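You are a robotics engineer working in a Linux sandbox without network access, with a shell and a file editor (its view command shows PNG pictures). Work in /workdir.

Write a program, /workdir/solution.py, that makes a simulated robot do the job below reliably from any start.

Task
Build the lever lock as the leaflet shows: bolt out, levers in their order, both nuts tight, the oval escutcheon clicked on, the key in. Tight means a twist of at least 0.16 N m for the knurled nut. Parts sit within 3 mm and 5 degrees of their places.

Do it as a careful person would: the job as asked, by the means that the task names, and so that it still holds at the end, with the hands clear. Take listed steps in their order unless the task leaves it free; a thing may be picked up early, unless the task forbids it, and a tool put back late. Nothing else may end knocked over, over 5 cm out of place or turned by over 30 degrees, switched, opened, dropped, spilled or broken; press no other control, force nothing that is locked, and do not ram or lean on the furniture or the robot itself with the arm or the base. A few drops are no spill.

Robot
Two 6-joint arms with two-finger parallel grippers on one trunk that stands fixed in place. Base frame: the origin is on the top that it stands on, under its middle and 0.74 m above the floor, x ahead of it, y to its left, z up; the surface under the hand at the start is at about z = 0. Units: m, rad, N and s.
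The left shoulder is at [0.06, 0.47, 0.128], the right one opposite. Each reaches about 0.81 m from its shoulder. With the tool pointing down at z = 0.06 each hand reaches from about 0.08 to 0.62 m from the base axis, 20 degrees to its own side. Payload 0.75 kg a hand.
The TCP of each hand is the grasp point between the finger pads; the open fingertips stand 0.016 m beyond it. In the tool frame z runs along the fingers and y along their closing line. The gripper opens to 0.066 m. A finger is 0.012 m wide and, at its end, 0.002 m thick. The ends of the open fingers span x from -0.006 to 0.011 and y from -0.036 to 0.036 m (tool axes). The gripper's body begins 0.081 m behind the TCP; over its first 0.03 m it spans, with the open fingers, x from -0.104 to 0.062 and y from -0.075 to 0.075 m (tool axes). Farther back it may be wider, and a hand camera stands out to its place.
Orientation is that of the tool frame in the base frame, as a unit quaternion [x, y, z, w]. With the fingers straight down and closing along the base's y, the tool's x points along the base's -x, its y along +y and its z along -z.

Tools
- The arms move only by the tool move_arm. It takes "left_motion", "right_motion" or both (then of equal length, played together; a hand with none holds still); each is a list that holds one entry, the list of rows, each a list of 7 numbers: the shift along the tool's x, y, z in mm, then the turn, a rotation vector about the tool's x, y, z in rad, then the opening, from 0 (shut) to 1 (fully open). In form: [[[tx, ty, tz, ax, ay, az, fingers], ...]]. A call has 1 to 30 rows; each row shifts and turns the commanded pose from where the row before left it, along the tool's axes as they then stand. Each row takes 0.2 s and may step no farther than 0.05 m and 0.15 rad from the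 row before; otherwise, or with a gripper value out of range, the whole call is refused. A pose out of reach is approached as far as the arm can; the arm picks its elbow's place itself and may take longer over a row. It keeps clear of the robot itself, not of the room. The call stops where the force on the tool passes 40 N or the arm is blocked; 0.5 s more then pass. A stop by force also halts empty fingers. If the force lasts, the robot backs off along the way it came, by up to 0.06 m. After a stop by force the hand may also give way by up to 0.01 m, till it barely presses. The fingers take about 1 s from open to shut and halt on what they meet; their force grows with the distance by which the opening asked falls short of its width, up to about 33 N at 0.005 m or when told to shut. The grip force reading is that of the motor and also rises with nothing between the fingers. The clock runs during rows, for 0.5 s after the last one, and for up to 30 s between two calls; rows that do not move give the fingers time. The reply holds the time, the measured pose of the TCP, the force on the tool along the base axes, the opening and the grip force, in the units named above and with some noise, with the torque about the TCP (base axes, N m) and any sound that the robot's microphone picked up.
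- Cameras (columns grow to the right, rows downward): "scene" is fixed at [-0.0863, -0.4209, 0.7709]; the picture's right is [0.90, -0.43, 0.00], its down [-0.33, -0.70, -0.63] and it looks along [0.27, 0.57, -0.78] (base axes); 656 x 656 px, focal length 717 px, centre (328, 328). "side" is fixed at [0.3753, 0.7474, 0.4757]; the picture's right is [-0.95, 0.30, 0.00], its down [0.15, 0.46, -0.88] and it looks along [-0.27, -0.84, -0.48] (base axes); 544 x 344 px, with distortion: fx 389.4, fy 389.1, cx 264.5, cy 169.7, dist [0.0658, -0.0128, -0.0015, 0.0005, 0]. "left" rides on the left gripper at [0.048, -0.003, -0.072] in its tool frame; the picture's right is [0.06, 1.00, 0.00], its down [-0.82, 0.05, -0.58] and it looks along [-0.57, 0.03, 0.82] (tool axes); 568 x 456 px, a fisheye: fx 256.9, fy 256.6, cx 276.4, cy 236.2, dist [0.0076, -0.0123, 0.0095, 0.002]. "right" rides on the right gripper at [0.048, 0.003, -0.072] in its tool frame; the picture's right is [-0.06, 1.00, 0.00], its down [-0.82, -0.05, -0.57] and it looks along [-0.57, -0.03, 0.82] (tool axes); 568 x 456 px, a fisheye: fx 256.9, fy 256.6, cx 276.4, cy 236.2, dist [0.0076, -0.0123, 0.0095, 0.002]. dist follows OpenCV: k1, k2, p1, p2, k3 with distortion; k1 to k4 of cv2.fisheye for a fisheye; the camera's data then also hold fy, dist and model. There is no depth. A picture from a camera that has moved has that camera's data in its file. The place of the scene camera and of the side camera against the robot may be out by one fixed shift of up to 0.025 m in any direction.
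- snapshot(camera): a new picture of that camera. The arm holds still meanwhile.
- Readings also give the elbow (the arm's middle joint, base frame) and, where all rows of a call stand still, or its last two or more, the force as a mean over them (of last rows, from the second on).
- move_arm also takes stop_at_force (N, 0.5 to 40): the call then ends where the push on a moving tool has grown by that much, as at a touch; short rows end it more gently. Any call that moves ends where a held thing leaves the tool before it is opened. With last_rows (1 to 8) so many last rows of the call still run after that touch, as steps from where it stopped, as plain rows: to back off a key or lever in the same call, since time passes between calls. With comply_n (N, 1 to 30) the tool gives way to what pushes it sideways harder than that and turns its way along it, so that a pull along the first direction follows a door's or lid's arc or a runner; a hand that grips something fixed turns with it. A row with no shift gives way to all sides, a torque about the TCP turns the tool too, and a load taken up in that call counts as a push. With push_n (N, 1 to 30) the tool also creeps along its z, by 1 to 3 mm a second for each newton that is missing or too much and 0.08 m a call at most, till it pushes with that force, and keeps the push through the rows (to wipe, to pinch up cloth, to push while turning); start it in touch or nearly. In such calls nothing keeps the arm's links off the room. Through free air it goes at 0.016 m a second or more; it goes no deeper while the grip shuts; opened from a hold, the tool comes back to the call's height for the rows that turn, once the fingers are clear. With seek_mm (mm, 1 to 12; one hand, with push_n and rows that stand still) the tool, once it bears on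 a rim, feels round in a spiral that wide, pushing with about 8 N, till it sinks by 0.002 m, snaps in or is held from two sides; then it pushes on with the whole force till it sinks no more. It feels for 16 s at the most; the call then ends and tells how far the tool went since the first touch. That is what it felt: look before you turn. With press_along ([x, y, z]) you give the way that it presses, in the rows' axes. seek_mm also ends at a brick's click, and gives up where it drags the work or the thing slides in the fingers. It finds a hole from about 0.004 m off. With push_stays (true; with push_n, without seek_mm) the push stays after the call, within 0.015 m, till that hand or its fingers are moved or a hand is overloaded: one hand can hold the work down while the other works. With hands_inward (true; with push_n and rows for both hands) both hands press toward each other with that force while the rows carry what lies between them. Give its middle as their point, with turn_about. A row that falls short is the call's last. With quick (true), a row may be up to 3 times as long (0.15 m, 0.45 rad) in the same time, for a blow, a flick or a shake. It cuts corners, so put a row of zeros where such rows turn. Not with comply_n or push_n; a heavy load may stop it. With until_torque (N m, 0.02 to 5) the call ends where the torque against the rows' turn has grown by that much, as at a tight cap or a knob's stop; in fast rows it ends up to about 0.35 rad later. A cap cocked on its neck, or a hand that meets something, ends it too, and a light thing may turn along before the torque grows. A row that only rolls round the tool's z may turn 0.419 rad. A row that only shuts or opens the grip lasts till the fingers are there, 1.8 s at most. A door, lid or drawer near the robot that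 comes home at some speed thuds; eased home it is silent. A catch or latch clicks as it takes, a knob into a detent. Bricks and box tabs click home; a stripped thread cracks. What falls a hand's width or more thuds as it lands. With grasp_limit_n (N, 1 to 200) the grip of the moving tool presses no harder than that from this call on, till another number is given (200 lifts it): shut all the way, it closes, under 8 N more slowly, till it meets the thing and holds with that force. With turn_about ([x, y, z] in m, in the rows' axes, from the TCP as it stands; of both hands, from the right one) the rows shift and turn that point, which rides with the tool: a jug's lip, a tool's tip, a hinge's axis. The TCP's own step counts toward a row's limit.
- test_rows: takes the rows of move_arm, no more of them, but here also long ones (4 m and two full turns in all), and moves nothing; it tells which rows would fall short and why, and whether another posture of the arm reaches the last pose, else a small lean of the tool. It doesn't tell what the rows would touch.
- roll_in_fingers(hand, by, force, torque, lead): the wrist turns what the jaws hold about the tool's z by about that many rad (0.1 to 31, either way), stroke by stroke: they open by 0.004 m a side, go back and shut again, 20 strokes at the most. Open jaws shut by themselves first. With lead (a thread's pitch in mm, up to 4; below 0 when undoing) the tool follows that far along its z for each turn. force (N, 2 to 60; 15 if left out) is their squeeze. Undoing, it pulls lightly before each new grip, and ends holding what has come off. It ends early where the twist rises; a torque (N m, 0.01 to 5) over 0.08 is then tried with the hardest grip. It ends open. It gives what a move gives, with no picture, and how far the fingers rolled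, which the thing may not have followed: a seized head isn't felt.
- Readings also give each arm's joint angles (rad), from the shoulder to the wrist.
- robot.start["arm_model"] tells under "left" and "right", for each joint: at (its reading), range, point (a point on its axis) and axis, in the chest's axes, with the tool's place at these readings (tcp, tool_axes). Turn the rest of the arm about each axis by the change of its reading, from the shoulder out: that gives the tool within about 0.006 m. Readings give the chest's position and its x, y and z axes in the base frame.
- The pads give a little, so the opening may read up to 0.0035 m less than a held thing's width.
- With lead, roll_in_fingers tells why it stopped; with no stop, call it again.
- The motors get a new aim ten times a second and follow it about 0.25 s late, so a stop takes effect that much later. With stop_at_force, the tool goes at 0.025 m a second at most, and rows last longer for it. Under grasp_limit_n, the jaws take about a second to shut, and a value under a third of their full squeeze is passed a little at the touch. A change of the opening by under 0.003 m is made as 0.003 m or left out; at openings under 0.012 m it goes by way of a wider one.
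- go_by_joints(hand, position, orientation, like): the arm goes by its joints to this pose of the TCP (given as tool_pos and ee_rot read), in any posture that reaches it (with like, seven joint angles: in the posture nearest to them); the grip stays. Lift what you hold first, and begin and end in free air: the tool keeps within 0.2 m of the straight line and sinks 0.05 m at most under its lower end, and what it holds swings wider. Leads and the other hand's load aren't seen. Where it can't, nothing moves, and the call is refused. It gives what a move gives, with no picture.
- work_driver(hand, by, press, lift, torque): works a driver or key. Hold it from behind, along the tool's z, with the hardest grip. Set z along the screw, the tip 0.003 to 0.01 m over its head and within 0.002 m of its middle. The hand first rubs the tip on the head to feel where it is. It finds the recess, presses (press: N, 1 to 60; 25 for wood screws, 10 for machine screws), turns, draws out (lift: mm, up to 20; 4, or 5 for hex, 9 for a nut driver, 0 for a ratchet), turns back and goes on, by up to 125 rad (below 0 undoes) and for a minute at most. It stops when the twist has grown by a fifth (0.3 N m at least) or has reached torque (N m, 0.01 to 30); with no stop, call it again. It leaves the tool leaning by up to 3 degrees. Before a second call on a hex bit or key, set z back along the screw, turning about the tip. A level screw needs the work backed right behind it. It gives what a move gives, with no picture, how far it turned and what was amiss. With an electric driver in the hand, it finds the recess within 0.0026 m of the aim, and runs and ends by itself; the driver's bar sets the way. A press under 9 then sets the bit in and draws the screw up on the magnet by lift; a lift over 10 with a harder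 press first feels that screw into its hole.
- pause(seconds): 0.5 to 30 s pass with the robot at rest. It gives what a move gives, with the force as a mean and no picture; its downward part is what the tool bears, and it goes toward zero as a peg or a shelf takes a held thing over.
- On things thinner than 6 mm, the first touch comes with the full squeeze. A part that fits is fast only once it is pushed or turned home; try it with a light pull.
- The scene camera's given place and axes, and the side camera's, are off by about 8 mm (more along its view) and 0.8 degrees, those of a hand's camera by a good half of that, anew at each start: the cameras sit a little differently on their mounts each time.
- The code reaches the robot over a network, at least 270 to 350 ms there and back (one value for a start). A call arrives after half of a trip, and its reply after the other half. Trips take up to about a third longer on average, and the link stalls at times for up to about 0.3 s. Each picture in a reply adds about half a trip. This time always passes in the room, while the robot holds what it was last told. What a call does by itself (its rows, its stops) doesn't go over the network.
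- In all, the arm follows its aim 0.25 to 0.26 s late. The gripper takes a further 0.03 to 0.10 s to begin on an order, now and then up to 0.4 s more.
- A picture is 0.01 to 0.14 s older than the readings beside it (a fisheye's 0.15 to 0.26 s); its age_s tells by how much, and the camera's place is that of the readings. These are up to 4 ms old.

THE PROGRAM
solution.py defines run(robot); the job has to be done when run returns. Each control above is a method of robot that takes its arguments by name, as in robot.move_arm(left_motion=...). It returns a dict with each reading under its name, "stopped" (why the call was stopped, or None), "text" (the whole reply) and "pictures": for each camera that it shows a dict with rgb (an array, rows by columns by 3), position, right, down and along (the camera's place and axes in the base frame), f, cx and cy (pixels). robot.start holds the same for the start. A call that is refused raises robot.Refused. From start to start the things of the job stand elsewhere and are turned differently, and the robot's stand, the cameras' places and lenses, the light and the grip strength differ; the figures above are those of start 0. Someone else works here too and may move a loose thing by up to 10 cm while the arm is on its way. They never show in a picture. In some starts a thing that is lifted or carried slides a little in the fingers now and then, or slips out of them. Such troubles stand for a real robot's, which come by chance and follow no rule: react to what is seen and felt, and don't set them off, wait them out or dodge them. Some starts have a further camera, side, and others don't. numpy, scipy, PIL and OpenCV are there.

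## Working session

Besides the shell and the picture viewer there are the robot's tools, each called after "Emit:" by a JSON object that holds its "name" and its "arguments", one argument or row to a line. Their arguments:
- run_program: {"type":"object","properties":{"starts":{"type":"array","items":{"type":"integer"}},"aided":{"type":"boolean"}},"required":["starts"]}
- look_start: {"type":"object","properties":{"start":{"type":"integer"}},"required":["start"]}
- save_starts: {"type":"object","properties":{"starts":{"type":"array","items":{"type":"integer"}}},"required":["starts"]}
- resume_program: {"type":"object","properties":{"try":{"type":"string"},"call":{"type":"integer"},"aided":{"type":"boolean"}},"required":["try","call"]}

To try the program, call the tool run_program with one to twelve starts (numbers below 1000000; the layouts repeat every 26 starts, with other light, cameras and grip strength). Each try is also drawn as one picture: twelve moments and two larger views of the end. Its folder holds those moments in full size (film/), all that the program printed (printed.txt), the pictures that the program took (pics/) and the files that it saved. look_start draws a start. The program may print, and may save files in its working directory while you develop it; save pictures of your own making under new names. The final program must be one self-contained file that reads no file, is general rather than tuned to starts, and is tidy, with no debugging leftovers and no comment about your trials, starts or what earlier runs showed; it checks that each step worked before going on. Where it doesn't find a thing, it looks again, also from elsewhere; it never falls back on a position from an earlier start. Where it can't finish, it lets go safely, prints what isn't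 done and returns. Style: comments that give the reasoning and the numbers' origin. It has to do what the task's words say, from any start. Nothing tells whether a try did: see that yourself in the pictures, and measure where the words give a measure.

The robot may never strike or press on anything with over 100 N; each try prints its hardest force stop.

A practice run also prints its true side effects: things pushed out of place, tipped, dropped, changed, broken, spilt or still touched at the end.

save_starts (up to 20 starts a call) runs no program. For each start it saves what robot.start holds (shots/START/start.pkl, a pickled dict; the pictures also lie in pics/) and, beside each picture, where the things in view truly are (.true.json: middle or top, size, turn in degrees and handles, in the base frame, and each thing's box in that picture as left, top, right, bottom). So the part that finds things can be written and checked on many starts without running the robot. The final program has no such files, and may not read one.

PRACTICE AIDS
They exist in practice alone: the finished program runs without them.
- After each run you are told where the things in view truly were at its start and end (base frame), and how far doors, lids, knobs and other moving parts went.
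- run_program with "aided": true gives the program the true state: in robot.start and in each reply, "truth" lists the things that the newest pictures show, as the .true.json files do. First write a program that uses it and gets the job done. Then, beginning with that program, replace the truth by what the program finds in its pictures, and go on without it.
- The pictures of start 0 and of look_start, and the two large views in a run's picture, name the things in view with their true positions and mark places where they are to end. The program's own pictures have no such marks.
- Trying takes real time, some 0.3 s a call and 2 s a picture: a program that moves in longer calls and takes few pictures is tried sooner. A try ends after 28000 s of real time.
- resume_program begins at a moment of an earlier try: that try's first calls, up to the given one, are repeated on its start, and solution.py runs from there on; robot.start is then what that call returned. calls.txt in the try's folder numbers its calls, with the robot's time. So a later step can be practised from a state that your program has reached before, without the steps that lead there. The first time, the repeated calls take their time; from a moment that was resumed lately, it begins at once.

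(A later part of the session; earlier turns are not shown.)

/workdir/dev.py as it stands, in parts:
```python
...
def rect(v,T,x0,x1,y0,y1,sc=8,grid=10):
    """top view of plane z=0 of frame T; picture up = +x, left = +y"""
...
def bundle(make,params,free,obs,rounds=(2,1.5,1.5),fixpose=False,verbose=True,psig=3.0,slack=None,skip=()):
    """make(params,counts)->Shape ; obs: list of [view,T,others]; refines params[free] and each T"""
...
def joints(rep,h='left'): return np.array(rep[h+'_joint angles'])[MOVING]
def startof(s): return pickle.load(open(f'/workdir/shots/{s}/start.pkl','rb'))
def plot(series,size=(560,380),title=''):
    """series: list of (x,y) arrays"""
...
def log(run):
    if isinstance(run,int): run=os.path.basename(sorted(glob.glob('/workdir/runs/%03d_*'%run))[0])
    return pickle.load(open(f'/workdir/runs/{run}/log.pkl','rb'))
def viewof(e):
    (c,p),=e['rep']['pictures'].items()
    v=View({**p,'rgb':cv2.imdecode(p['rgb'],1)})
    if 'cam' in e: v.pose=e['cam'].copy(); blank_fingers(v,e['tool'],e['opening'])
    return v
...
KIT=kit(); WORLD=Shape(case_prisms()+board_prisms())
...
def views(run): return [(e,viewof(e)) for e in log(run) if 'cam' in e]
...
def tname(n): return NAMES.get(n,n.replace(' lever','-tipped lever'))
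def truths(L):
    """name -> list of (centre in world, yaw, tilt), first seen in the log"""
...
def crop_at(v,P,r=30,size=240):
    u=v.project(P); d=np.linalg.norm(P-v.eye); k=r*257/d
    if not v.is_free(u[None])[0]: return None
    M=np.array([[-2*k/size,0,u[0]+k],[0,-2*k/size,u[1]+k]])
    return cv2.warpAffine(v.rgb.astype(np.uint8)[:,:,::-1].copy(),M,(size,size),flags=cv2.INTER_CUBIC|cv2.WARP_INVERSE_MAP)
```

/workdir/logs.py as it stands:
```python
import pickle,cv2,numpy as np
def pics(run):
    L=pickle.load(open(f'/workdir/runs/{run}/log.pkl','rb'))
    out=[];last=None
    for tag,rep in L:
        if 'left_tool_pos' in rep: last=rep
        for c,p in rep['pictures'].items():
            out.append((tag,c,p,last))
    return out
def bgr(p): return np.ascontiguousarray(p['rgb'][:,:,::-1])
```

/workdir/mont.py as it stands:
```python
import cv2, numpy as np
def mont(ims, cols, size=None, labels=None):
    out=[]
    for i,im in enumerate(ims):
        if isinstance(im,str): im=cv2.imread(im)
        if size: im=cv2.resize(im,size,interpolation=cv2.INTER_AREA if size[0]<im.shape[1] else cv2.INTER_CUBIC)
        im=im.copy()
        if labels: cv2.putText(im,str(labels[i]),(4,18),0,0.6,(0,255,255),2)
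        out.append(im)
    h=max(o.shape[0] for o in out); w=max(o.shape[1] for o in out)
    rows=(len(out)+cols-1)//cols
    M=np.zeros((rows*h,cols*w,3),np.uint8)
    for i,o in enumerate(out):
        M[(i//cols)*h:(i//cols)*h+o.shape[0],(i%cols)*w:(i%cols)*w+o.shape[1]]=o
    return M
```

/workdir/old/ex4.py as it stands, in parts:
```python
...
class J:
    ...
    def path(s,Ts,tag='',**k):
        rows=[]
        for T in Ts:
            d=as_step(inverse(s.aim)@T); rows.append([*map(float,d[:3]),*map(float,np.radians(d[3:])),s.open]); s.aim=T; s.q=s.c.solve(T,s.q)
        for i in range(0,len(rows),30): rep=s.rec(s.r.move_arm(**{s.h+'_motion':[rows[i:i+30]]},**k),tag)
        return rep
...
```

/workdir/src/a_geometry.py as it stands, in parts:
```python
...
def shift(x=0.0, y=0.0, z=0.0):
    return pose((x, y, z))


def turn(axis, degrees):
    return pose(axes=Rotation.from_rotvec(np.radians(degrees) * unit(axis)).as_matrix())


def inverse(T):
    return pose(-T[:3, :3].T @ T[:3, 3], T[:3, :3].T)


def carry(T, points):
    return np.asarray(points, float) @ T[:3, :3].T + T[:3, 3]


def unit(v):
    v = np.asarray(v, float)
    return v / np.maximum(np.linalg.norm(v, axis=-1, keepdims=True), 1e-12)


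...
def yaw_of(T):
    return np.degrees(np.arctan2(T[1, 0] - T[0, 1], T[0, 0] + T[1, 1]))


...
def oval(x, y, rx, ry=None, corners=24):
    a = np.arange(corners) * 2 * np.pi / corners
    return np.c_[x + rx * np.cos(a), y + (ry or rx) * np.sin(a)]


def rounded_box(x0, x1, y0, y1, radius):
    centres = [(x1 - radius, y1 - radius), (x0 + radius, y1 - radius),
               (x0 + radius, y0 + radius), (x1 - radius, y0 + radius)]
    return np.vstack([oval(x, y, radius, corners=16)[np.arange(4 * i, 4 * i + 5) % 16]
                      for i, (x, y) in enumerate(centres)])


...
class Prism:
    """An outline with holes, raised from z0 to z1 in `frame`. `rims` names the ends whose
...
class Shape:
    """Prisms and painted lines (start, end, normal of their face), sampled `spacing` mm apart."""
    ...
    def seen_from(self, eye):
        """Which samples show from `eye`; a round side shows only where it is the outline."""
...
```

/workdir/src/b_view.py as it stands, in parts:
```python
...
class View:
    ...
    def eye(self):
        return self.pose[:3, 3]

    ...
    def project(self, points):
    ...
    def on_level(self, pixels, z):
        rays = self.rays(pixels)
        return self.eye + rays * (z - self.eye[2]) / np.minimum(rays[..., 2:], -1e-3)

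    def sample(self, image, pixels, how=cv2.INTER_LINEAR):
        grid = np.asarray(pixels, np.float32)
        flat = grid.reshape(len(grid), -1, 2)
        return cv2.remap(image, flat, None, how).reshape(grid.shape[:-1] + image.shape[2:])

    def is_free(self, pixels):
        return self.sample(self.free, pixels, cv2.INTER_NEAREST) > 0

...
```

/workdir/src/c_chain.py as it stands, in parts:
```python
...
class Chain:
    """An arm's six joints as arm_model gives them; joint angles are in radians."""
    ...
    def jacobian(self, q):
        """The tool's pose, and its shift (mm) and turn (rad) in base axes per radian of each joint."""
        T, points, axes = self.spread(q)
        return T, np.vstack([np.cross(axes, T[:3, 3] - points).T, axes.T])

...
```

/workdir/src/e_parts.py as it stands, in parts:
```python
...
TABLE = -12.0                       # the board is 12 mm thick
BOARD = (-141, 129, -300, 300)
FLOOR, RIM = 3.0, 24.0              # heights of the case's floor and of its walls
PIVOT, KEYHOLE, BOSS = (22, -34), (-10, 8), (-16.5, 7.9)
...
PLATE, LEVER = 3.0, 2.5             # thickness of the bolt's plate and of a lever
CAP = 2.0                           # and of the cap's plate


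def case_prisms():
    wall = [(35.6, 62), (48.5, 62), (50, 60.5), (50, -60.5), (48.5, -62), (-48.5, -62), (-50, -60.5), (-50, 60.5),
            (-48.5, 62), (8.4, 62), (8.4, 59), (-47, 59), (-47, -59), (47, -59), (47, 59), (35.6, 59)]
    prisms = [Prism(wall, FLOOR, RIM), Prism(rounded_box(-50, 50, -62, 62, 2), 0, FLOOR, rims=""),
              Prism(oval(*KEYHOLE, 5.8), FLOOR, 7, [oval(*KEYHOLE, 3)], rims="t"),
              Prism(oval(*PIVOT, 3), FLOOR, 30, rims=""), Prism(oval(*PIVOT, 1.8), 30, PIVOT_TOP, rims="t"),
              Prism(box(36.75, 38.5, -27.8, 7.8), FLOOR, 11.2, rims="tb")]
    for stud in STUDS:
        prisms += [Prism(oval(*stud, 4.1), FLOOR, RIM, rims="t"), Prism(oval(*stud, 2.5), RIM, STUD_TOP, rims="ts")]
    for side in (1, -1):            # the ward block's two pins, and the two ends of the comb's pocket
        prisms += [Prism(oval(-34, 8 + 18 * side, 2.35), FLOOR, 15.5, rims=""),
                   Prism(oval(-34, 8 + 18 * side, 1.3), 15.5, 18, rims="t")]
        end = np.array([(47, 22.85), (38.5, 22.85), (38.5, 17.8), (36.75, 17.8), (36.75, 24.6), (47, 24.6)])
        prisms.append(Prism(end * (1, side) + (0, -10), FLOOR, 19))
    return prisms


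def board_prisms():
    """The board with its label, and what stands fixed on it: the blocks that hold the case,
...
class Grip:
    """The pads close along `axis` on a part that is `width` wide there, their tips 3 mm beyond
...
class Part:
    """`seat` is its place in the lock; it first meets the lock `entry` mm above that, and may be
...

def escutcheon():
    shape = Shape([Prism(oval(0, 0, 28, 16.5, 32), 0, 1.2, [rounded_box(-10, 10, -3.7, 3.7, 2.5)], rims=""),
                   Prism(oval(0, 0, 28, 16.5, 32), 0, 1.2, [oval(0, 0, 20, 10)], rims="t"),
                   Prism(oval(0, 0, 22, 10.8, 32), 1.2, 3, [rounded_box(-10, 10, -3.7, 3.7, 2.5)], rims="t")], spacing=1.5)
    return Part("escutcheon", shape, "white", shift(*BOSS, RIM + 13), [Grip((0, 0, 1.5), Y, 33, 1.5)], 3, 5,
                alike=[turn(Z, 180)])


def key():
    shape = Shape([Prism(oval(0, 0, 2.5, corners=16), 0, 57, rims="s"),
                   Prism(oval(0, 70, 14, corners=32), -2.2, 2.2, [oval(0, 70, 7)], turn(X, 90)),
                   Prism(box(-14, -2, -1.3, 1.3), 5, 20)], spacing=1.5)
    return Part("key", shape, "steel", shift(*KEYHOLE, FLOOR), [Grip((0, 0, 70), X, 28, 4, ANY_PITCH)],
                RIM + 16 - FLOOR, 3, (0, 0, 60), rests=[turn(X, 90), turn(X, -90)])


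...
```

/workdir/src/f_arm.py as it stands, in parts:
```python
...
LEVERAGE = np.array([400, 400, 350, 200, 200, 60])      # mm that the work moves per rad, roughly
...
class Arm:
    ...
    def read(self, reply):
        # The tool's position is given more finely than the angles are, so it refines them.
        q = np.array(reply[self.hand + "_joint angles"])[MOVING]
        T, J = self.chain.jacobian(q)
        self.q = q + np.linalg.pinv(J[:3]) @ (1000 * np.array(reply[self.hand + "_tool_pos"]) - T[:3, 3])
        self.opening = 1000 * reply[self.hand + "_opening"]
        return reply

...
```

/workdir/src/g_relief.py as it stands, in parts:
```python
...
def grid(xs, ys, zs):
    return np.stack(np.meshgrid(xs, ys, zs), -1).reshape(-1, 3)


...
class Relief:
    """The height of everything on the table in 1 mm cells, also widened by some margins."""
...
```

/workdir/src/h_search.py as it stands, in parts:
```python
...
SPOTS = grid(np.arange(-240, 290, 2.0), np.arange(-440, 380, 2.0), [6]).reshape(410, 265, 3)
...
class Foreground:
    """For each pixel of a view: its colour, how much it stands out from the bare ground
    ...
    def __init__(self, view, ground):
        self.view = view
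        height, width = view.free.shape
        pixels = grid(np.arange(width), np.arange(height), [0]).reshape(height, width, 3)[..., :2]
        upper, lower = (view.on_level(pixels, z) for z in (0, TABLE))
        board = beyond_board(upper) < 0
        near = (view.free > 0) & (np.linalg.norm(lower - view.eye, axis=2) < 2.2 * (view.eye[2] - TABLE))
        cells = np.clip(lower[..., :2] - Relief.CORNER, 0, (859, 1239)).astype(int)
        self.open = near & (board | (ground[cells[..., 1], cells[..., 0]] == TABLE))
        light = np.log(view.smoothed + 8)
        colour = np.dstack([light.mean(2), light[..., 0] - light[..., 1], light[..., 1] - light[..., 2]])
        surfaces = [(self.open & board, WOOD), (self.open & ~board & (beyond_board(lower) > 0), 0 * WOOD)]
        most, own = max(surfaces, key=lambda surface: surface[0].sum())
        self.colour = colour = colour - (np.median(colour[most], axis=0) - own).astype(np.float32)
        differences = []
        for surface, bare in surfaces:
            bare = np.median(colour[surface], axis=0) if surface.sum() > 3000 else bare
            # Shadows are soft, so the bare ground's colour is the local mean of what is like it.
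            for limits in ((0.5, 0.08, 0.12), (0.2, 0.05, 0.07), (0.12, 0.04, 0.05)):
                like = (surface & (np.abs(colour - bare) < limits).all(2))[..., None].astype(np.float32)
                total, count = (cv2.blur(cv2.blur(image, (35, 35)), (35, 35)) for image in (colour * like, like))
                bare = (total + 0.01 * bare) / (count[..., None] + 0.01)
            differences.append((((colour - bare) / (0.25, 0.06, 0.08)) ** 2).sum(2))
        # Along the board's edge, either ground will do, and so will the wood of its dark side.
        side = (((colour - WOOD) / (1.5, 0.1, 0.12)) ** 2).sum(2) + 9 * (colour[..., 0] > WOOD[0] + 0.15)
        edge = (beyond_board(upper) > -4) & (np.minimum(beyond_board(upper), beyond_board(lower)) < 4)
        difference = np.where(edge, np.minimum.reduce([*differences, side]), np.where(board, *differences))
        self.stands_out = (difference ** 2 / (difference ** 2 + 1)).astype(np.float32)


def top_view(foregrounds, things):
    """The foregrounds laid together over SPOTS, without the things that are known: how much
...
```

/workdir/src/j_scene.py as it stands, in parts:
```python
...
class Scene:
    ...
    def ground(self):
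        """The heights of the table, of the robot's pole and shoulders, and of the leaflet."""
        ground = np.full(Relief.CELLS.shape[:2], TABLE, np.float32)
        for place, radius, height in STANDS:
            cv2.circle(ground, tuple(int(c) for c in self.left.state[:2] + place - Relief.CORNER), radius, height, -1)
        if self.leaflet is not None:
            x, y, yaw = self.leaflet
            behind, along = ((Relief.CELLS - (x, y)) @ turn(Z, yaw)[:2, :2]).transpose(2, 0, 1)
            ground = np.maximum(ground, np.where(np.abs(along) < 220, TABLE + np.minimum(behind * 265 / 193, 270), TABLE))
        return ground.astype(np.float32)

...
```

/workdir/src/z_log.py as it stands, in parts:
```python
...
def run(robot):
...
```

View /workdir/v/a.png

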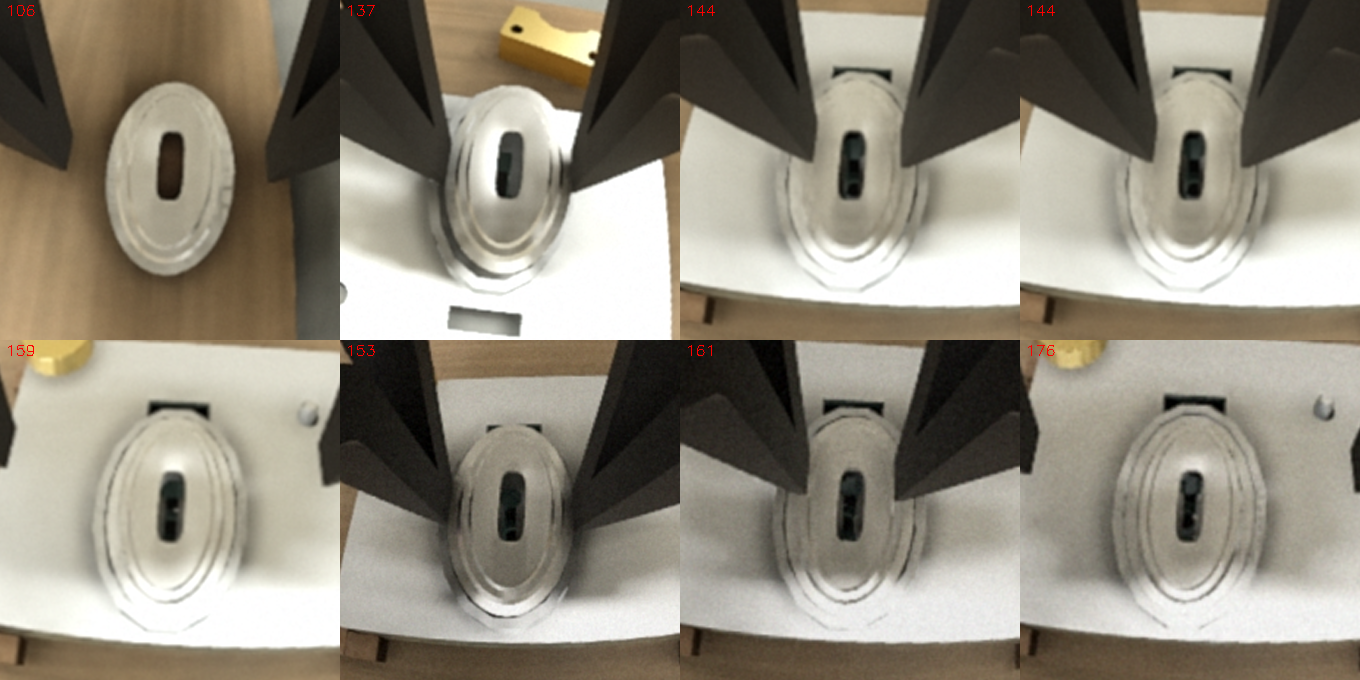

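```bash
cd /workdir && cat > t.py <<'E'
from dev import *
for r in ('015_start9','015_start11','015_start12'):
    L=log(r); print(r)
    for i,e in enumerate(L):
        if 'push_n' in e['args']:
            rep=e['rep']; print(i+1,e['args']['push_n'],rep['left_mean force'],rep['left_wrist_force'],rep['left_torque'],rep['left_opening'],rep['left_finger_force'])
E
python3 t.py; sed -n '/^\[144\]/,/^\[159\]/p' runs/015_start11/notes.txt | grep -v TEXT | cut -c1-150;  sed -n '/^\[16[1-6]\]/p;/^\[17[1-5]\]/p' runs/015_start9/notes.txt | grep -v TEXT | cut -c1-150; grep -o '"name": "oval escutcheon[^}]*' -h runs/015_start11/pics/*.json | tail -2
```

```text
015_start9
167 6 [-0.55, 1.86, 7.32] [-0.1, 0.9, 8.9] [0.07, 0.02, -0.05] 0.0195 0.0
168 12 [-1.08, 2.65, 12.15] [-0.6, 4.0, 14.8] [0.24, 0.15, -0.01] 0.0201 1.8
169 18 [-2.04, 5.54, 18.22] [-2.5, 6.2, 17.9] [0.44, 0.22, 0.0] 0.0205 3.2
170 24 [-3.07, 7.62, 24.47] [-3.1, 7.4, 25.5] [0.51, 0.28, -0.01] 0.0205 4.1
015_start11
150 6 [-0.31, 0.61, 6.69] [0.4, 0.3, 9.4] [0.11, -0.02, -0.02] 0.0199 1.6
151 12 [-0.57, 1.9, 12.3] [-0.8, 3.0, 12.4] [0.26, 0.09, 0.01] 0.0199 2.3
152 18 [-1.83, 4.97, 17.92] [-2.2, 4.3, 18.7] [0.37, 0.14, 0.01] 0.0203 2.7
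153 24 [-2.98, 7.42, 23.98] [-3.7, 7.2, 24.4] [0.52, 0.19, 0.0] 0.0207 4.3
015_start12
185 6 [-0.86, 1.11, 7.82] [-0.4, -0.8, 6.8] [0.04, 0.03, 0.02] 0.0194 1.2
186 12 [-1.9, 2.7, 11.93] [-1.4, 2.1, 13.0] [0.19, 0.14, 0.04] 0.0196 2.5
187 18 [-3.02, 5.26, 18.14] [-2.5, 5.6, 18.4] [0.39, 0.21, 0.03] 0.0198 2.7
188 24 [-4.54, 7.65, 24.26] [-4.2, 7.0, 24.0] [0.57, 0.32, 0.01] 0.0202 3.7
[144]   world 0.61 n429 jump [ 0.88 -0.25  0.25  0.07  0.19 -0.17]
[145] move 14.3 miss [1.76 0.99 0.66] 0.33deg F [0.4, -0.2, -0.4] open 19.5
[146] move 2.1 miss [ 0.46  0.58 -0.14] 0.16deg F [-0.3, 0.6, -1.0] open 19.5
[147] move 0.8 miss [0.97 0.38 0.07] 0.26deg F [-0.8, -1.4, 0.1] open 19.5
[148] move 1.0 miss [-1.04  0.07 -0.34] 0.20deg F [0.0, 0.7, -0.8] open 19.5
[149] move 1.1 miss [-0.35 -0.72  0.06] 0.20deg F [0.6, -2.1, -0.5] open 19.5
[150] tool [-0.35 -3.13 -1.27  0.96 -0.21 -0.1 ]
[151] tool [-0.35 -3.23 -1.06  1.17 -0.2  -0.18]
[152] tool [-0.35 -3.43 -1.06  1.48 -0.31 -0.17]
[153] tool [-0.55 -3.53 -1.16  1.69 -0.39 -0.19]
[154] move 29.1 miss [ -0.56   2.21 -17.5 ] 1.51deg F [0.3, 0.1, -0.2] open 19.5
[155] move 17.6 miss [-0.49  0.55 -6.86] 0.73deg F [0.6, -2.3, 0.0] open 19.5
[156] move 6.9 miss [-0.6   0.7  -2.75] 0.46deg F [-1.0, -0.4, -0.8] open 19.5
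[157] move 2.9 miss [-0.21 -0.47 -1.14] 0.35deg F [0.0, -1.2, -0.2] open 19.5
[158] grip 66.0 -> 65.5 0.1
[159]   world 0.57 n516 jump [ 0.18  0.26 -0.02 -0.03  0.11 -0.05]
[161]   world 0.57 n438 jump [-0.01 -0.04  0.03  0.    0.01  0.07]
[162] move 14.7 miss [ 0.63  1.24 -0.16] 0.10deg F [-0.8, 2.1, -0.5] open 19.5
[163] move 1.4 miss [ 0.72  0.84 -0.26] 0.12deg F [-1.4, 3.1, -0.7] open 19.5
[164] move 1.1 miss [ 0.91  0.42 -0.56] 0.13deg F [-0.5, 0.6, -0.2] open 19.5
[165] move 1.2 miss [ 0.4   1.19 -0.1 ] 0.37deg F [0.3, 1.9, -1.0] open 19.5
[166] move 1.3 miss [ 0.98 -0.93  0.17] 0.36deg F [-0.8, -0.1, -0.8] open 19.5
[171] move 30.0 miss [ -1.43   2.54 -17.54] 1.25deg F [1.0, -1.0, 0.0] open 19.5
[172] move 17.8 miss [-1.74  0.61 -4.61] 0.93deg F [1.5, -0.9, -0.7] open 19.5
[173] move 5.0 miss [-1.41 -1.32  0.46] 0.45deg F [-0.3, 0.1, -0.1] open 19.5
[174] move 2.0 miss [-1.32  0.7  -0.21] 0.34deg F [-0.3, 1.0, -1.0] open 19.5
[175] grip 66.0 -> 66.0 0.0
```

```bash
cd /workdir && cat > t.py <<'E'
from dev import *
for r,s in (('015_start9',9),('015_start11',11),('015_start12',12),('012_start9',9)):
    L=log(r); ch=Chain(startof(s),'left'); D=[]
    def tau(rep):
        q=joints(rep); T,J=ch.jacobian(q)
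        return -(J[:3].T@np.array(rep['left_wrist_force'])/1000+J[3:].T@np.array(rep['left_torque']))
    for i,e in enumerate(L):
        if e.get('goal') is not None and e['hand']=='left' and not e['touching'] and 'left_wrist_force' in L[i-1]['rep']:
            d=e['goal']-e['q0']
            if np.abs(d*LEVERAGE).max()<5:
                D.append((e['goal']-e['q1']-e['slack0'],tau(e['rep'])-tau(L[i-1]['rep']),tau(e['rep']),tau(L[i-1]['rep']),d,e['q1']-e['q0'],e['slack0'],e['band']))
    D=np.array(D); x,y=D[:,0],D[:,1]
    K=(x*y).sum(0)/(x*x).sum(0)
    print(r,len(D),'K',K,'res',(y-K*x).std(0),'tau sd',D[:,2].std(0),'mean',D[:,2].mean(0))
    if s==12: keep=D
pickle.dump(keep,open('v/D.pkl','wb'))
ims=[plot([(keep[k:k+1,0,j]*1000,keep[k:k+1,1,j]) for k in range(len(keep))],(420,300),f'j{j} dtau vs dslack') for j in range(6)]
cv2.imwrite('v/a.png',mont(ims,3))
E
python3 t.py
```

```text
015_start9 68 K [35.53  5.8  76.56  5.87 60.2   2.49] res [0.35 0.4  0.65 0.15 0.34 0.03] tau sd [0.23 0.37 0.54 0.09 0.31 0.03] mean [ 0.05 -0.25 -0.11  0.02  0.05 -0.  ]
015_start11 78 K [58.23 33.83 65.88 -1.04 48.93  1.77] res [0.28 0.42 0.69 0.1  0.34 0.03] tau sd [0.23 0.37 0.55 0.08 0.3  0.02] mean [ 0.   -0.16  0.03  0.    0.09 -0.  ]
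015_start12 69 K [ -7.49 -41.78  98.06   3.4   57.6    0.24] res [0.35 0.45 0.71 0.14 0.32 0.04] tau sd [0.24 0.46 0.6  0.09 0.29 0.03] mean [ 0.03 -0.26 -0.08  0.02  0.06 -0.  ]
012_start9 77 K [ 4.33 10.49 33.01  0.87 42.45 -1.71] res [0.28 0.34 0.57 0.13 0.23 0.04] tau sd [0.22 0.32 0.42 0.1  0.2  0.03] mean [ 0.   -0.23 -0.05  0.01  0.07  0.  ]
```

```bash
cd /workdir && cat > t.py <<'E'
from dev import *
ims=[]
for r,idx in (('015_start11',(162,168,193,243)),('015_start9',(180,184,204,225))):
    L=log(r); have=[i+1 for i,e in enumerate(L) if 'cam' in e and e['tag']=='key']; print(have)
    for i in idx:
        i=min(have,key=lambda h:abs(h-i)); e=L[i-1]; v=viewof(e)
        T=e['fits'][-1][1]; P=carry(T,(0,0,50)); v.free[:]=1
        c=crop_at(v,P,50,345)
        u=v.project(P); k=50*257/np.linalg.norm(P-v.eye); sh=KIT[13].shape
        c2=c.copy()
        for p in v.project(carry(T,sh.points[sh.seen_from(carry(inverse(T),v.eye))])):
            cv2.circle(c2,tuple(int(round(x)) for x in (u+k-p)*345/(2*k)),1,(0,0,255),-1)
        c=cv2.addWeighted(c,0.6,c2,0.4,0)
        cv2.putText(c,str(i),(5,15),0,.5,(0,0,255)); ims.append(c)
cv2.imwrite('v/a.png',mont(ims,4))
E
python3 t.py
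```

```text
[162, 165, 173, 175, 181, 187, 193, 199, 201, 204, 207, 209, 215, 217, 219, 221, 224, 227, 229, 235, 241, 243, 245, 248, 252, 254, 258]
[179, 182, 190, 192, 198, 204, 210, 216, 218, 220, 222, 225, 229]
```

View /workdir/v/a.png

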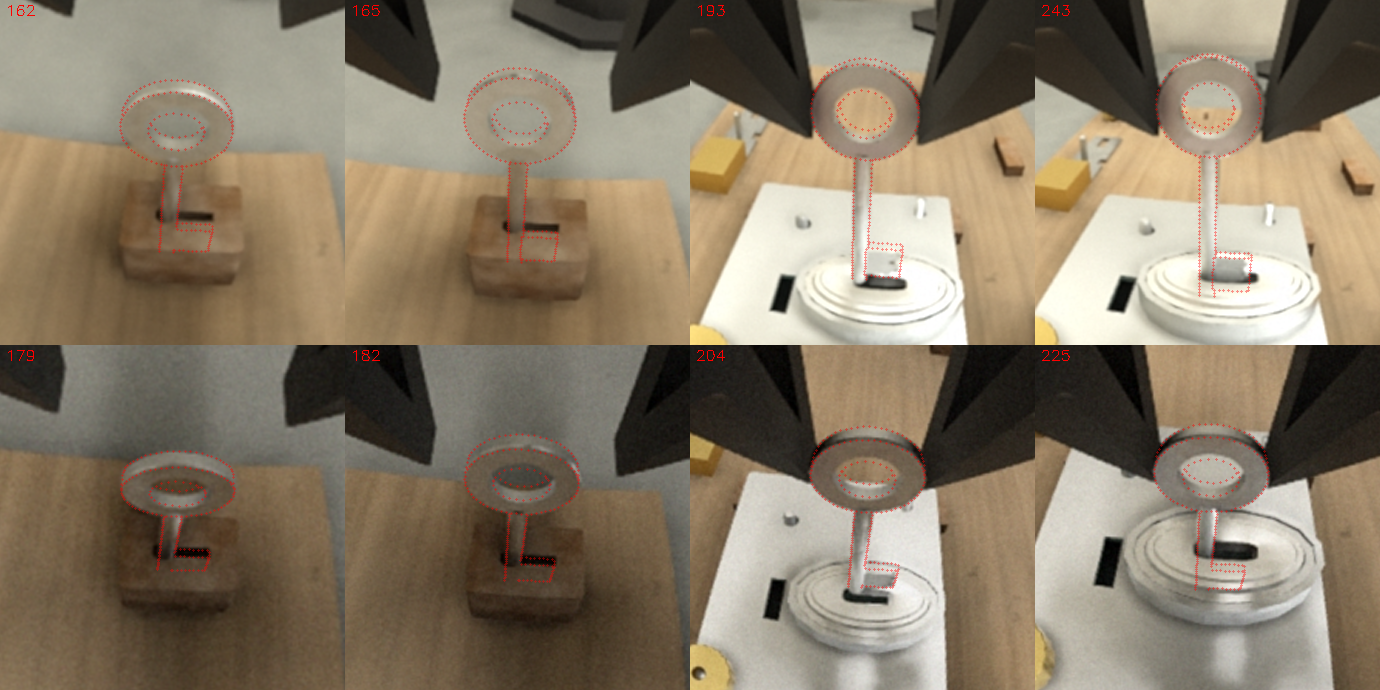

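```bash
cd /workdir && cat > t.py <<'E'
from dev import *
import dev
G=dev.__dict__
def make(p,counts):
    G['RIM'],G['FLOOR'],G['STUD_TOP'],G['PIVOT_TOP']=p['rim'],p['floor'],p['stud'],p['pivot']
    pr=case_prisms()+board_prisms()
    w=pr[0]; r=w.rings[0]*(p['sx']/50,p['sy']/62)+(p['ox'],p['oy'])
    pr[0]=Prism(r,p['floor'],p['rim'])
    return Shape(pr,counts=counts)
for runs in (('012_start9',),('014_start19','014_start28','014_start20'),('015_start9','015_start11','015_start12')):
    obs=[]
    for r in runs:
        V=[(e,v) for e,v in views(r) if np.linalg.norm(v.eye)<300 and e['parts'][9] is None or (e['tag'] in('','spring comb','ward block') and np.linalg.norm(v.eye)<300)]
        V=[(e,v) for e,v in V if e['tag'] in('','spring comb','ward block')]
        for e,v in V[:10]: obs.append([v,np.eye(4),[(KIT[i].shape,T) for i,T in enumerate(e['parts']) if T is not None]])
    print(len(obs))
    p=bundle(make,dict(rim=23.5,floor=3,stud=36,pivot=33,sx=50,sy=62,ox=0,oy=0),['rim','stud','pivot','sx','sy','ox','oy'],obs,verbose=False)
    print({k:round(x,2) for k,x in p.items()})
E
time python3 t.py
```

```text
10
{'rim': np.float64(23.68), 'floor': 3, 'stud': np.float64(34.75), 'pivot': np.float64(33.06), 'sx': np.float64(50.29), 'sy': np.float64(62.27), 'ox': np.float64(-0.17), 'oy': np.float64(-0.01)}
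16
{'rim': np.float64(23.7), 'floor': 3, 'stud': np.float64(35.59), 'pivot': np.float64(32.89), 'sx': np.float64(50.1), 'sy': np.float64(62.15), 'ox': np.float64(-0.06), 'oy': np.float64(0.01)}
3
{'rim': np.float64(23.47), 'floor': 3, 'stud': np.float64(34.68), 'pivot': np.float64(33.22), 'sx': np.float64(50.08), 'sy': np.float64(62.14), 'ox': np.float64(0.08), 'oy': np.float64(0.02)}
real	0m9.579s
user	0m8.273s
sys	0m1.519s
```

```bash
cd /workdir && cat > t.py <<'E'
from dev import *
from collections import Counter
for r in ('015_start9','015_start11','015_start12'):
    C=Counter()
    for e in log(r):
        for t in e['rep'].get('truth') or []:
            if e['tag']=='key' and t['name'] in ('lock cap','knurled nut','oval escutcheon') and t['centre'][2]>0.03: C[(t['name'],t['centre'][2],tuple(t['foot_top_z']),t['tilt'])]+=1
    print(r,dict(C))
# refine escutcheon + boss
def make(p,counts):
    slot=rounded_box(-p['sx'],p['sx'],-p['sy'],p['sy'],2.5)
    return Shape([Prism(oval(0,0,p['a'],p['b'],32),0,p['h'],[slot],rims=""),Prism(oval(0,0,p['a'],p['b'],32),0,p['h'],[oval(0,0,20,10)],rims="t"),
       Prism(oval(0,0,p['c'],p['d'],32),p['h'],3,[slot],rims="t")],spacing=1.5,counts=counts)
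obs=[];ims=[]
for r in ('015_start9','015_start11','015_start12'):
    V=[(e,v) for e,v in views(r) if e['tag']=='esc'][:2]
    for e,v in V:
        T=e['fits'][-1][1]; T=shift(T[0,3],T[1,3],10)@turn(Z,yaw_of(T)); obs.append([v,T,[]]); v.free[:]=1
        ims.append(rect(v,T@shift(z=2),-32,32,-20,20,7,5))
p0=dict(a=28,b=16.5,h=1.2,c=22,d=10.8,sx=10,sy=3.7)
bundle(make,p0,list(p0),obs,slack=[3,3,0.3,0.2,0.2,3])
cv2.imwrite('v/a.png',mont(ims[1::2]+ims[:1],4))
E
time python3 t.py
```

```text
015_start9 {('lock cap', 0.042, (0.035, 0.05), 0): 54, ('knurled nut', 0.044, (0.037, 0.051), 0): 54, ('oval escutcheon', 0.05, (0.048, 0.052), 0): 54}
015_start11 {('lock cap', 0.042, (0.035, 0.05), 0): 101, ('knurled nut', 0.044, (0.037, 0.051), 0): 101, ('oval escutcheon', 0.051, (0.049, 0.053), 0): 81, ('oval escutcheon', 0.051, (0.048, 0.054), 2): 1, ('oval escutcheon', 0.051, (0.049, 0.053), 1): 19}
015_start12 {('lock cap', 0.042, (0.035, 0.05), 0): 60, ('knurled nut', 0.044, (0.037, 0.051), 0): 60, ('oval escutcheon', 0.05, (0.048, 0.052), 0): 60}
a=28.41(0.09) b=16.78(0.06) h=0.75(0.21) c=22.88(0.12) d=11.27(0.07) sx=9.75(0.10) sy=3.27(0.07)
rms [0.14 0.17 0.14 0.16 0.16 0.15] glare [ 0.01  0.07 -0.04 -0.03  0.02  0.05]
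real	0m4.544s
user	0m3.953s
sys	0m0.777s
```

View /workdir/v/a.png

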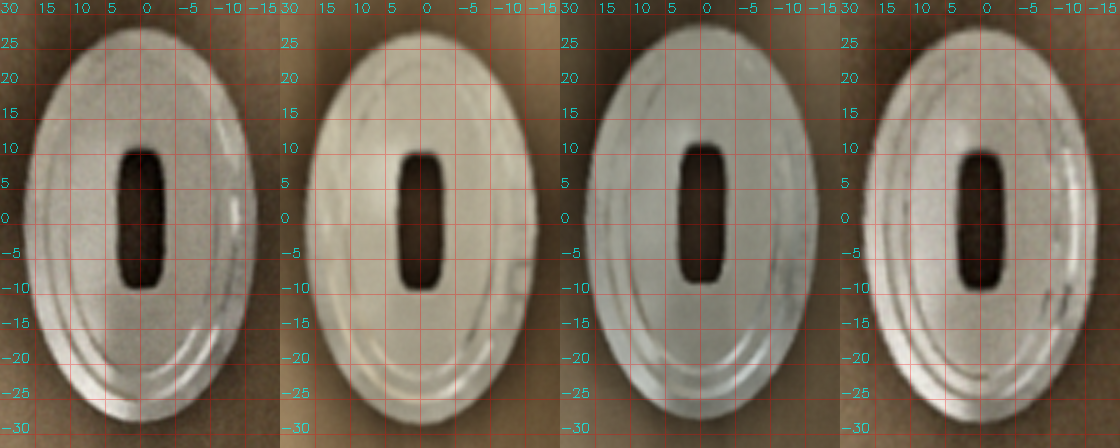

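```bash
cd /workdir && python3 - <<'E'
p='src/e_parts.py'; s=open(p).read()
s=s.replace("FLOOR, RIM = 3.0, 24.0 ","FLOOR, RIM = 3.0, 23.0 ")
a=s.index("def escutcheon():"); b=s.index("def key():")
s=s[:a]+'''def escutcheon():
    # A shallow, shiny dome: only its outline and its slot show steadily.
    slot = [(*corner, 3) for corner in rounded_box(-9.8, 9.8, -3.3, 3.3, 2.5)]
    shape = Shape([Prism(oval(0, 0, 28.2, 16.6, 32), 0, 1, rims="t"), Prism(oval(0, 0, 22, 11), 1, 3, rims="")],
                  [(a, b, Z) for a, b in zip(slot, slot[1:] + slot[:1])], 1.5)
    return Part("escutcheon", shape, "white", shift(*BOSS, RIM + 13), [Grip((0, 0, 1.5), Y, 33, 1.5)], 3, 5,
                alike=[turn(Z, 180)])


'''+s[b:]
open(p,'w').write(s)
p='src/h_search.py'; s=open(p).read()
s=s.replace('''        cells = np.clip(lower[..., :2] - Relief.CORNER, 0, (859, 1239)).astype(int)
        self.open = near & (board | (ground[cells[..., 1], cells[..., 0]] == TABLE))
''','''        self.open = near.copy()
        for z in (TABLE + 1, 0, 15, 30, 50, 70, 95, 120, 150):
            cells = np.clip(view.on_level(pixels, z)[..., :2] - Relief.CORNER, 0, (859, 1239)).astype(int)
            self.open &= (ground[cells[..., 1], cells[..., 0]] < z) | (board & (z < 0))
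''')
s+='''

def find_leaflet(views):
    """The middle and direction of the leaflet's foot. Of all places for it, this is the one at
    which its white margin is the most brighter than what lies just outside."""
    def contrast(poses, inner, outer):
        total = 0
        for view in views:
            light = np.log(view.smoothed.min(2) + 8)
            a, b = (view.project(np.array([carry(T, points) for T in poses])) for points in (inner, outer))
            total = total + (np.clip(view.sample(light, a) - view.sample(light, b), -0.4, 0.4)
                             * view.is_free(a) * view.is_free(b)).sum(1)
        return total

    def placed(x, y, yaw):
        return shift(x, y, TABLE) @ turn(Z, yaw)

    slope = unit((LEAFLET[0], 0, LEAFLET[2]))
    foot = grid([0], np.arange(-150, 151, 10), [0])
    feet = grid(np.arange(145, 290, 2), [0], np.arange(-15, 15.1, 0.75))
    x, _, yaw = feet[contrast([placed(*place) for place in feet], foot + 4 * slope, foot - 4 * X).argmax()]
    sides = np.array([up * slope + side * LEAFLET[1] / 2 * Y for up in range(5, 100, 5) for side in (1, -1)])
    inward = -np.sign(sides * Y)
    feet = [(*carry(placed(x, 0, yaw), along * Y)[:2], yaw) for along in range(-130, 131, 2)]
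    return feet[contrast([placed(*place) for place in feet], sides + 4 * inward, sides - 4 * inward).argmax()]
'''
open(p,'w').write(s)
p='src/e_parts.py'; s=open(p).read()
s=s.replace("CAP = 2.0 ","CAP = 2.0 ").replace("\n\n\ndef case_prisms","\nLEAFLET = (193, 420, 265)           # how far it leans back, its width and its height\n\n\ndef case_prisms")
open(p,'w').write(s)
p='src/j_scene.py'; s=open(p).read()
s=s.replace("ground = np.maximum(ground, np.where(np.abs(along) < 220, TABLE + np.minimum(behind * 265 / 193, 270), TABLE))",
"height = np.minimum((behind + 2) / LEAFLET[0], 1) * LEAFLET[2] * (np.abs(along) < LEAFLET[1] / 2 + 8)\n            ground = np.maximum(ground, TABLE + height)")
open(p,'w').write(s)
E
cat >> dev.py <<'E'
RUNS=[f'013_start{s}' for s in range(6)]+[f'014_start{s}' for s in (6,13,15,18,19,20,21,28,29,30)]
class FakeRobot:
    def __init__(s,n): s.start=startof(n if os.path.exists(f'/workdir/shots/{n}') else n%26)
def offline(run):
    L=log(run); n=int(run.split('start')[1]); sc=Scene(FakeRobot(n)); V=[(e,viewof(e)) for e in L if 'cam' in e]
    for a in sc.arms:
        E=[e for e,v in V if e['hand']==a.hand]
        if E: e=E[0]; a.mount=e['mount']; a.state[:3]=0; 
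    C=np.array((211,80,12) if n%26 in (0,1,6,10,11,13,20,22,23,24) else (261,130,12))
    for a in sc.arms: a.state[:3]=-C
    return sc,V,truths(L)
E
cat > t.py <<'E'
from dev import *
import time
cols={}
for r in RUNS:
    sc,V,T=offline(r); S=[v for e,v in V if 'close' not in e]
    t=time.time(); sc.leaflet=find_leaflet(S); t=time.time()-t
    if 'lock leaflet' in T:
        c,y,_=T['lock leaflet'][0]; f=carry(shift(*c)@turn(Z,y),(-96.5,0,0))[:2]; print(r,np.array(sc.leaflet),np.array(sc.leaflet)-np.r_[f,y],f'{t:.1f}s')
    g=sc.ground(); F=[Foreground(v,g) for v in S]
    so,col=top_view(F,[])
    for p in KIT:
        for c,y,tl in T.get(tname(p.name),[]):
            m=carry(shift(*c)@turn(Z,y),p.mark-p.shape.middle)
            i=np.linalg.norm(SPOTS[...,:2]-m[:2],axis=2)<4
            cols.setdefault(p.name,[]).append(np.r_[col[i].mean(0),so[i].mean()])
for k,c in cols.items(): c=np.array(c); print(k,'med',np.median(c,0),'min',c.min(0),'max',c.max(0))
E
time python3 t.py
```

```text
013_start0 [205.24  -6.     2.25] [ 4.6   2.06 -0.75] 1.1s
013_start1 [207.08  75.35   7.5 ] [4.86 2.11 0.5 ] 1.0s
013_start2 [221.     0.     2.25] [ 5.37  1.05 -0.75] 0.9s
013_start3 [206.18 -17.96   3.75] [ 4.44  0.77 -0.25] 1.0s
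013_start4 [194.38  85.93  -2.25] [ 4.82  4.57 -0.25] 1.0s
013_start5 [213.12  35.95   3.  ] [4.56 2.32 1.  ] 1.0s
014_start6 [223.98  25.98   2.25] [3.42 3.35 0.25] 0.8s
014_start13 [202.87  83.42  -6.75] [ 4.84  3.33 -0.75] 0.8s
014_start15 [211. -44.   0.] [4.5 1.  0. ] 0.7s
014_start18 [211.68  52.    -0.75] [4.17 0.31 0.25] 0.7s
014_start19 [155.  78.   0.] [4.5 4.  0. ] 0.7s
014_start20 [193.52 -40.     0.75] [ 5.01 -0.31 -0.25] 0.7s
014_start21 [221.45 -34.     0.75] [4.95 1.   0.75] 0.8s
014_start28 [221.     0.     2.25] [ 5.37  1.05 -0.75] 0.7s
014_start29 [206.05 -15.97   3.75] [ 4.31  2.77 -0.25] 0.7s
014_start30 [194.45  87.93  -2.25] [ 4.9   6.56 -0.25] 0.8s
spring comb med [-0.1   0.07  0.04  0.74] min [-0.64  0.02 -0.02  0.48] max [0.36 0.13 0.1  0.96]
ward block med [0.39 0.19 0.36 0.95] min [-0.53  0.08  0.06  0.92] max [0.75 0.31 0.63 0.98]
bolt med [0.12 0.18 0.5  0.98] min [-0.16  0.07  0.18  0.94] max [0.45 0.25 0.59 0.99]
red lever med [0.08 0.62 0.12 0.98] min [0.01 0.45 0.08 0.97] max [0.18 0.77 0.15 0.99]
white lever med [0.57 0.13 0.1  0.97] min [0.41 0.11 0.07 0.95] max [0.67 0.14 0.13 0.98]
blue lever med [ 0.1  -0.14 -0.28  0.96] min [-0.01 -0.21 -0.35  0.95] max [ 0.21 -0.09 -0.19  0.98]
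black lever med [-0.38  0.12  0.08  0.97] min [-0.53  0.1   0.07  0.96] max [-0.25  0.17  0.13  0.98]
green lever med [-0.01 -0.33  0.46  0.96] min [-0.26 -0.54  0.4   0.95] max [ 0.1  -0.19  0.61  0.98]
purple lever med [ 0.14  0.43 -0.39  0.98] min [ 0.09  0.4  -0.46  0.97] max [ 0.24  0.47 -0.28  0.99]
cap med [0.51 0.06 0.02 0.98] min [ 0.4   0.01 -0.06  0.97] max [0.61 0.1  0.08 0.98]
nut med [0.01 0.15 0.44 0.97] min [-0.51  0.07  0.25  0.91] max [0.23 0.21 0.56 0.99]
escutcheon med [0.03 0.21 0.18 0.62] min [-0.04  0.05 -0.    0.47] max [0.27 0.25 0.22 0.85]
key med [0.02 0.17 0.15 0.64] min [-0.24  0.03 -0.04  0.23] max [0.4  0.27 0.26 0.92]
real	2m14.120s
user	2m13.284s
sys	0m0.819s
```

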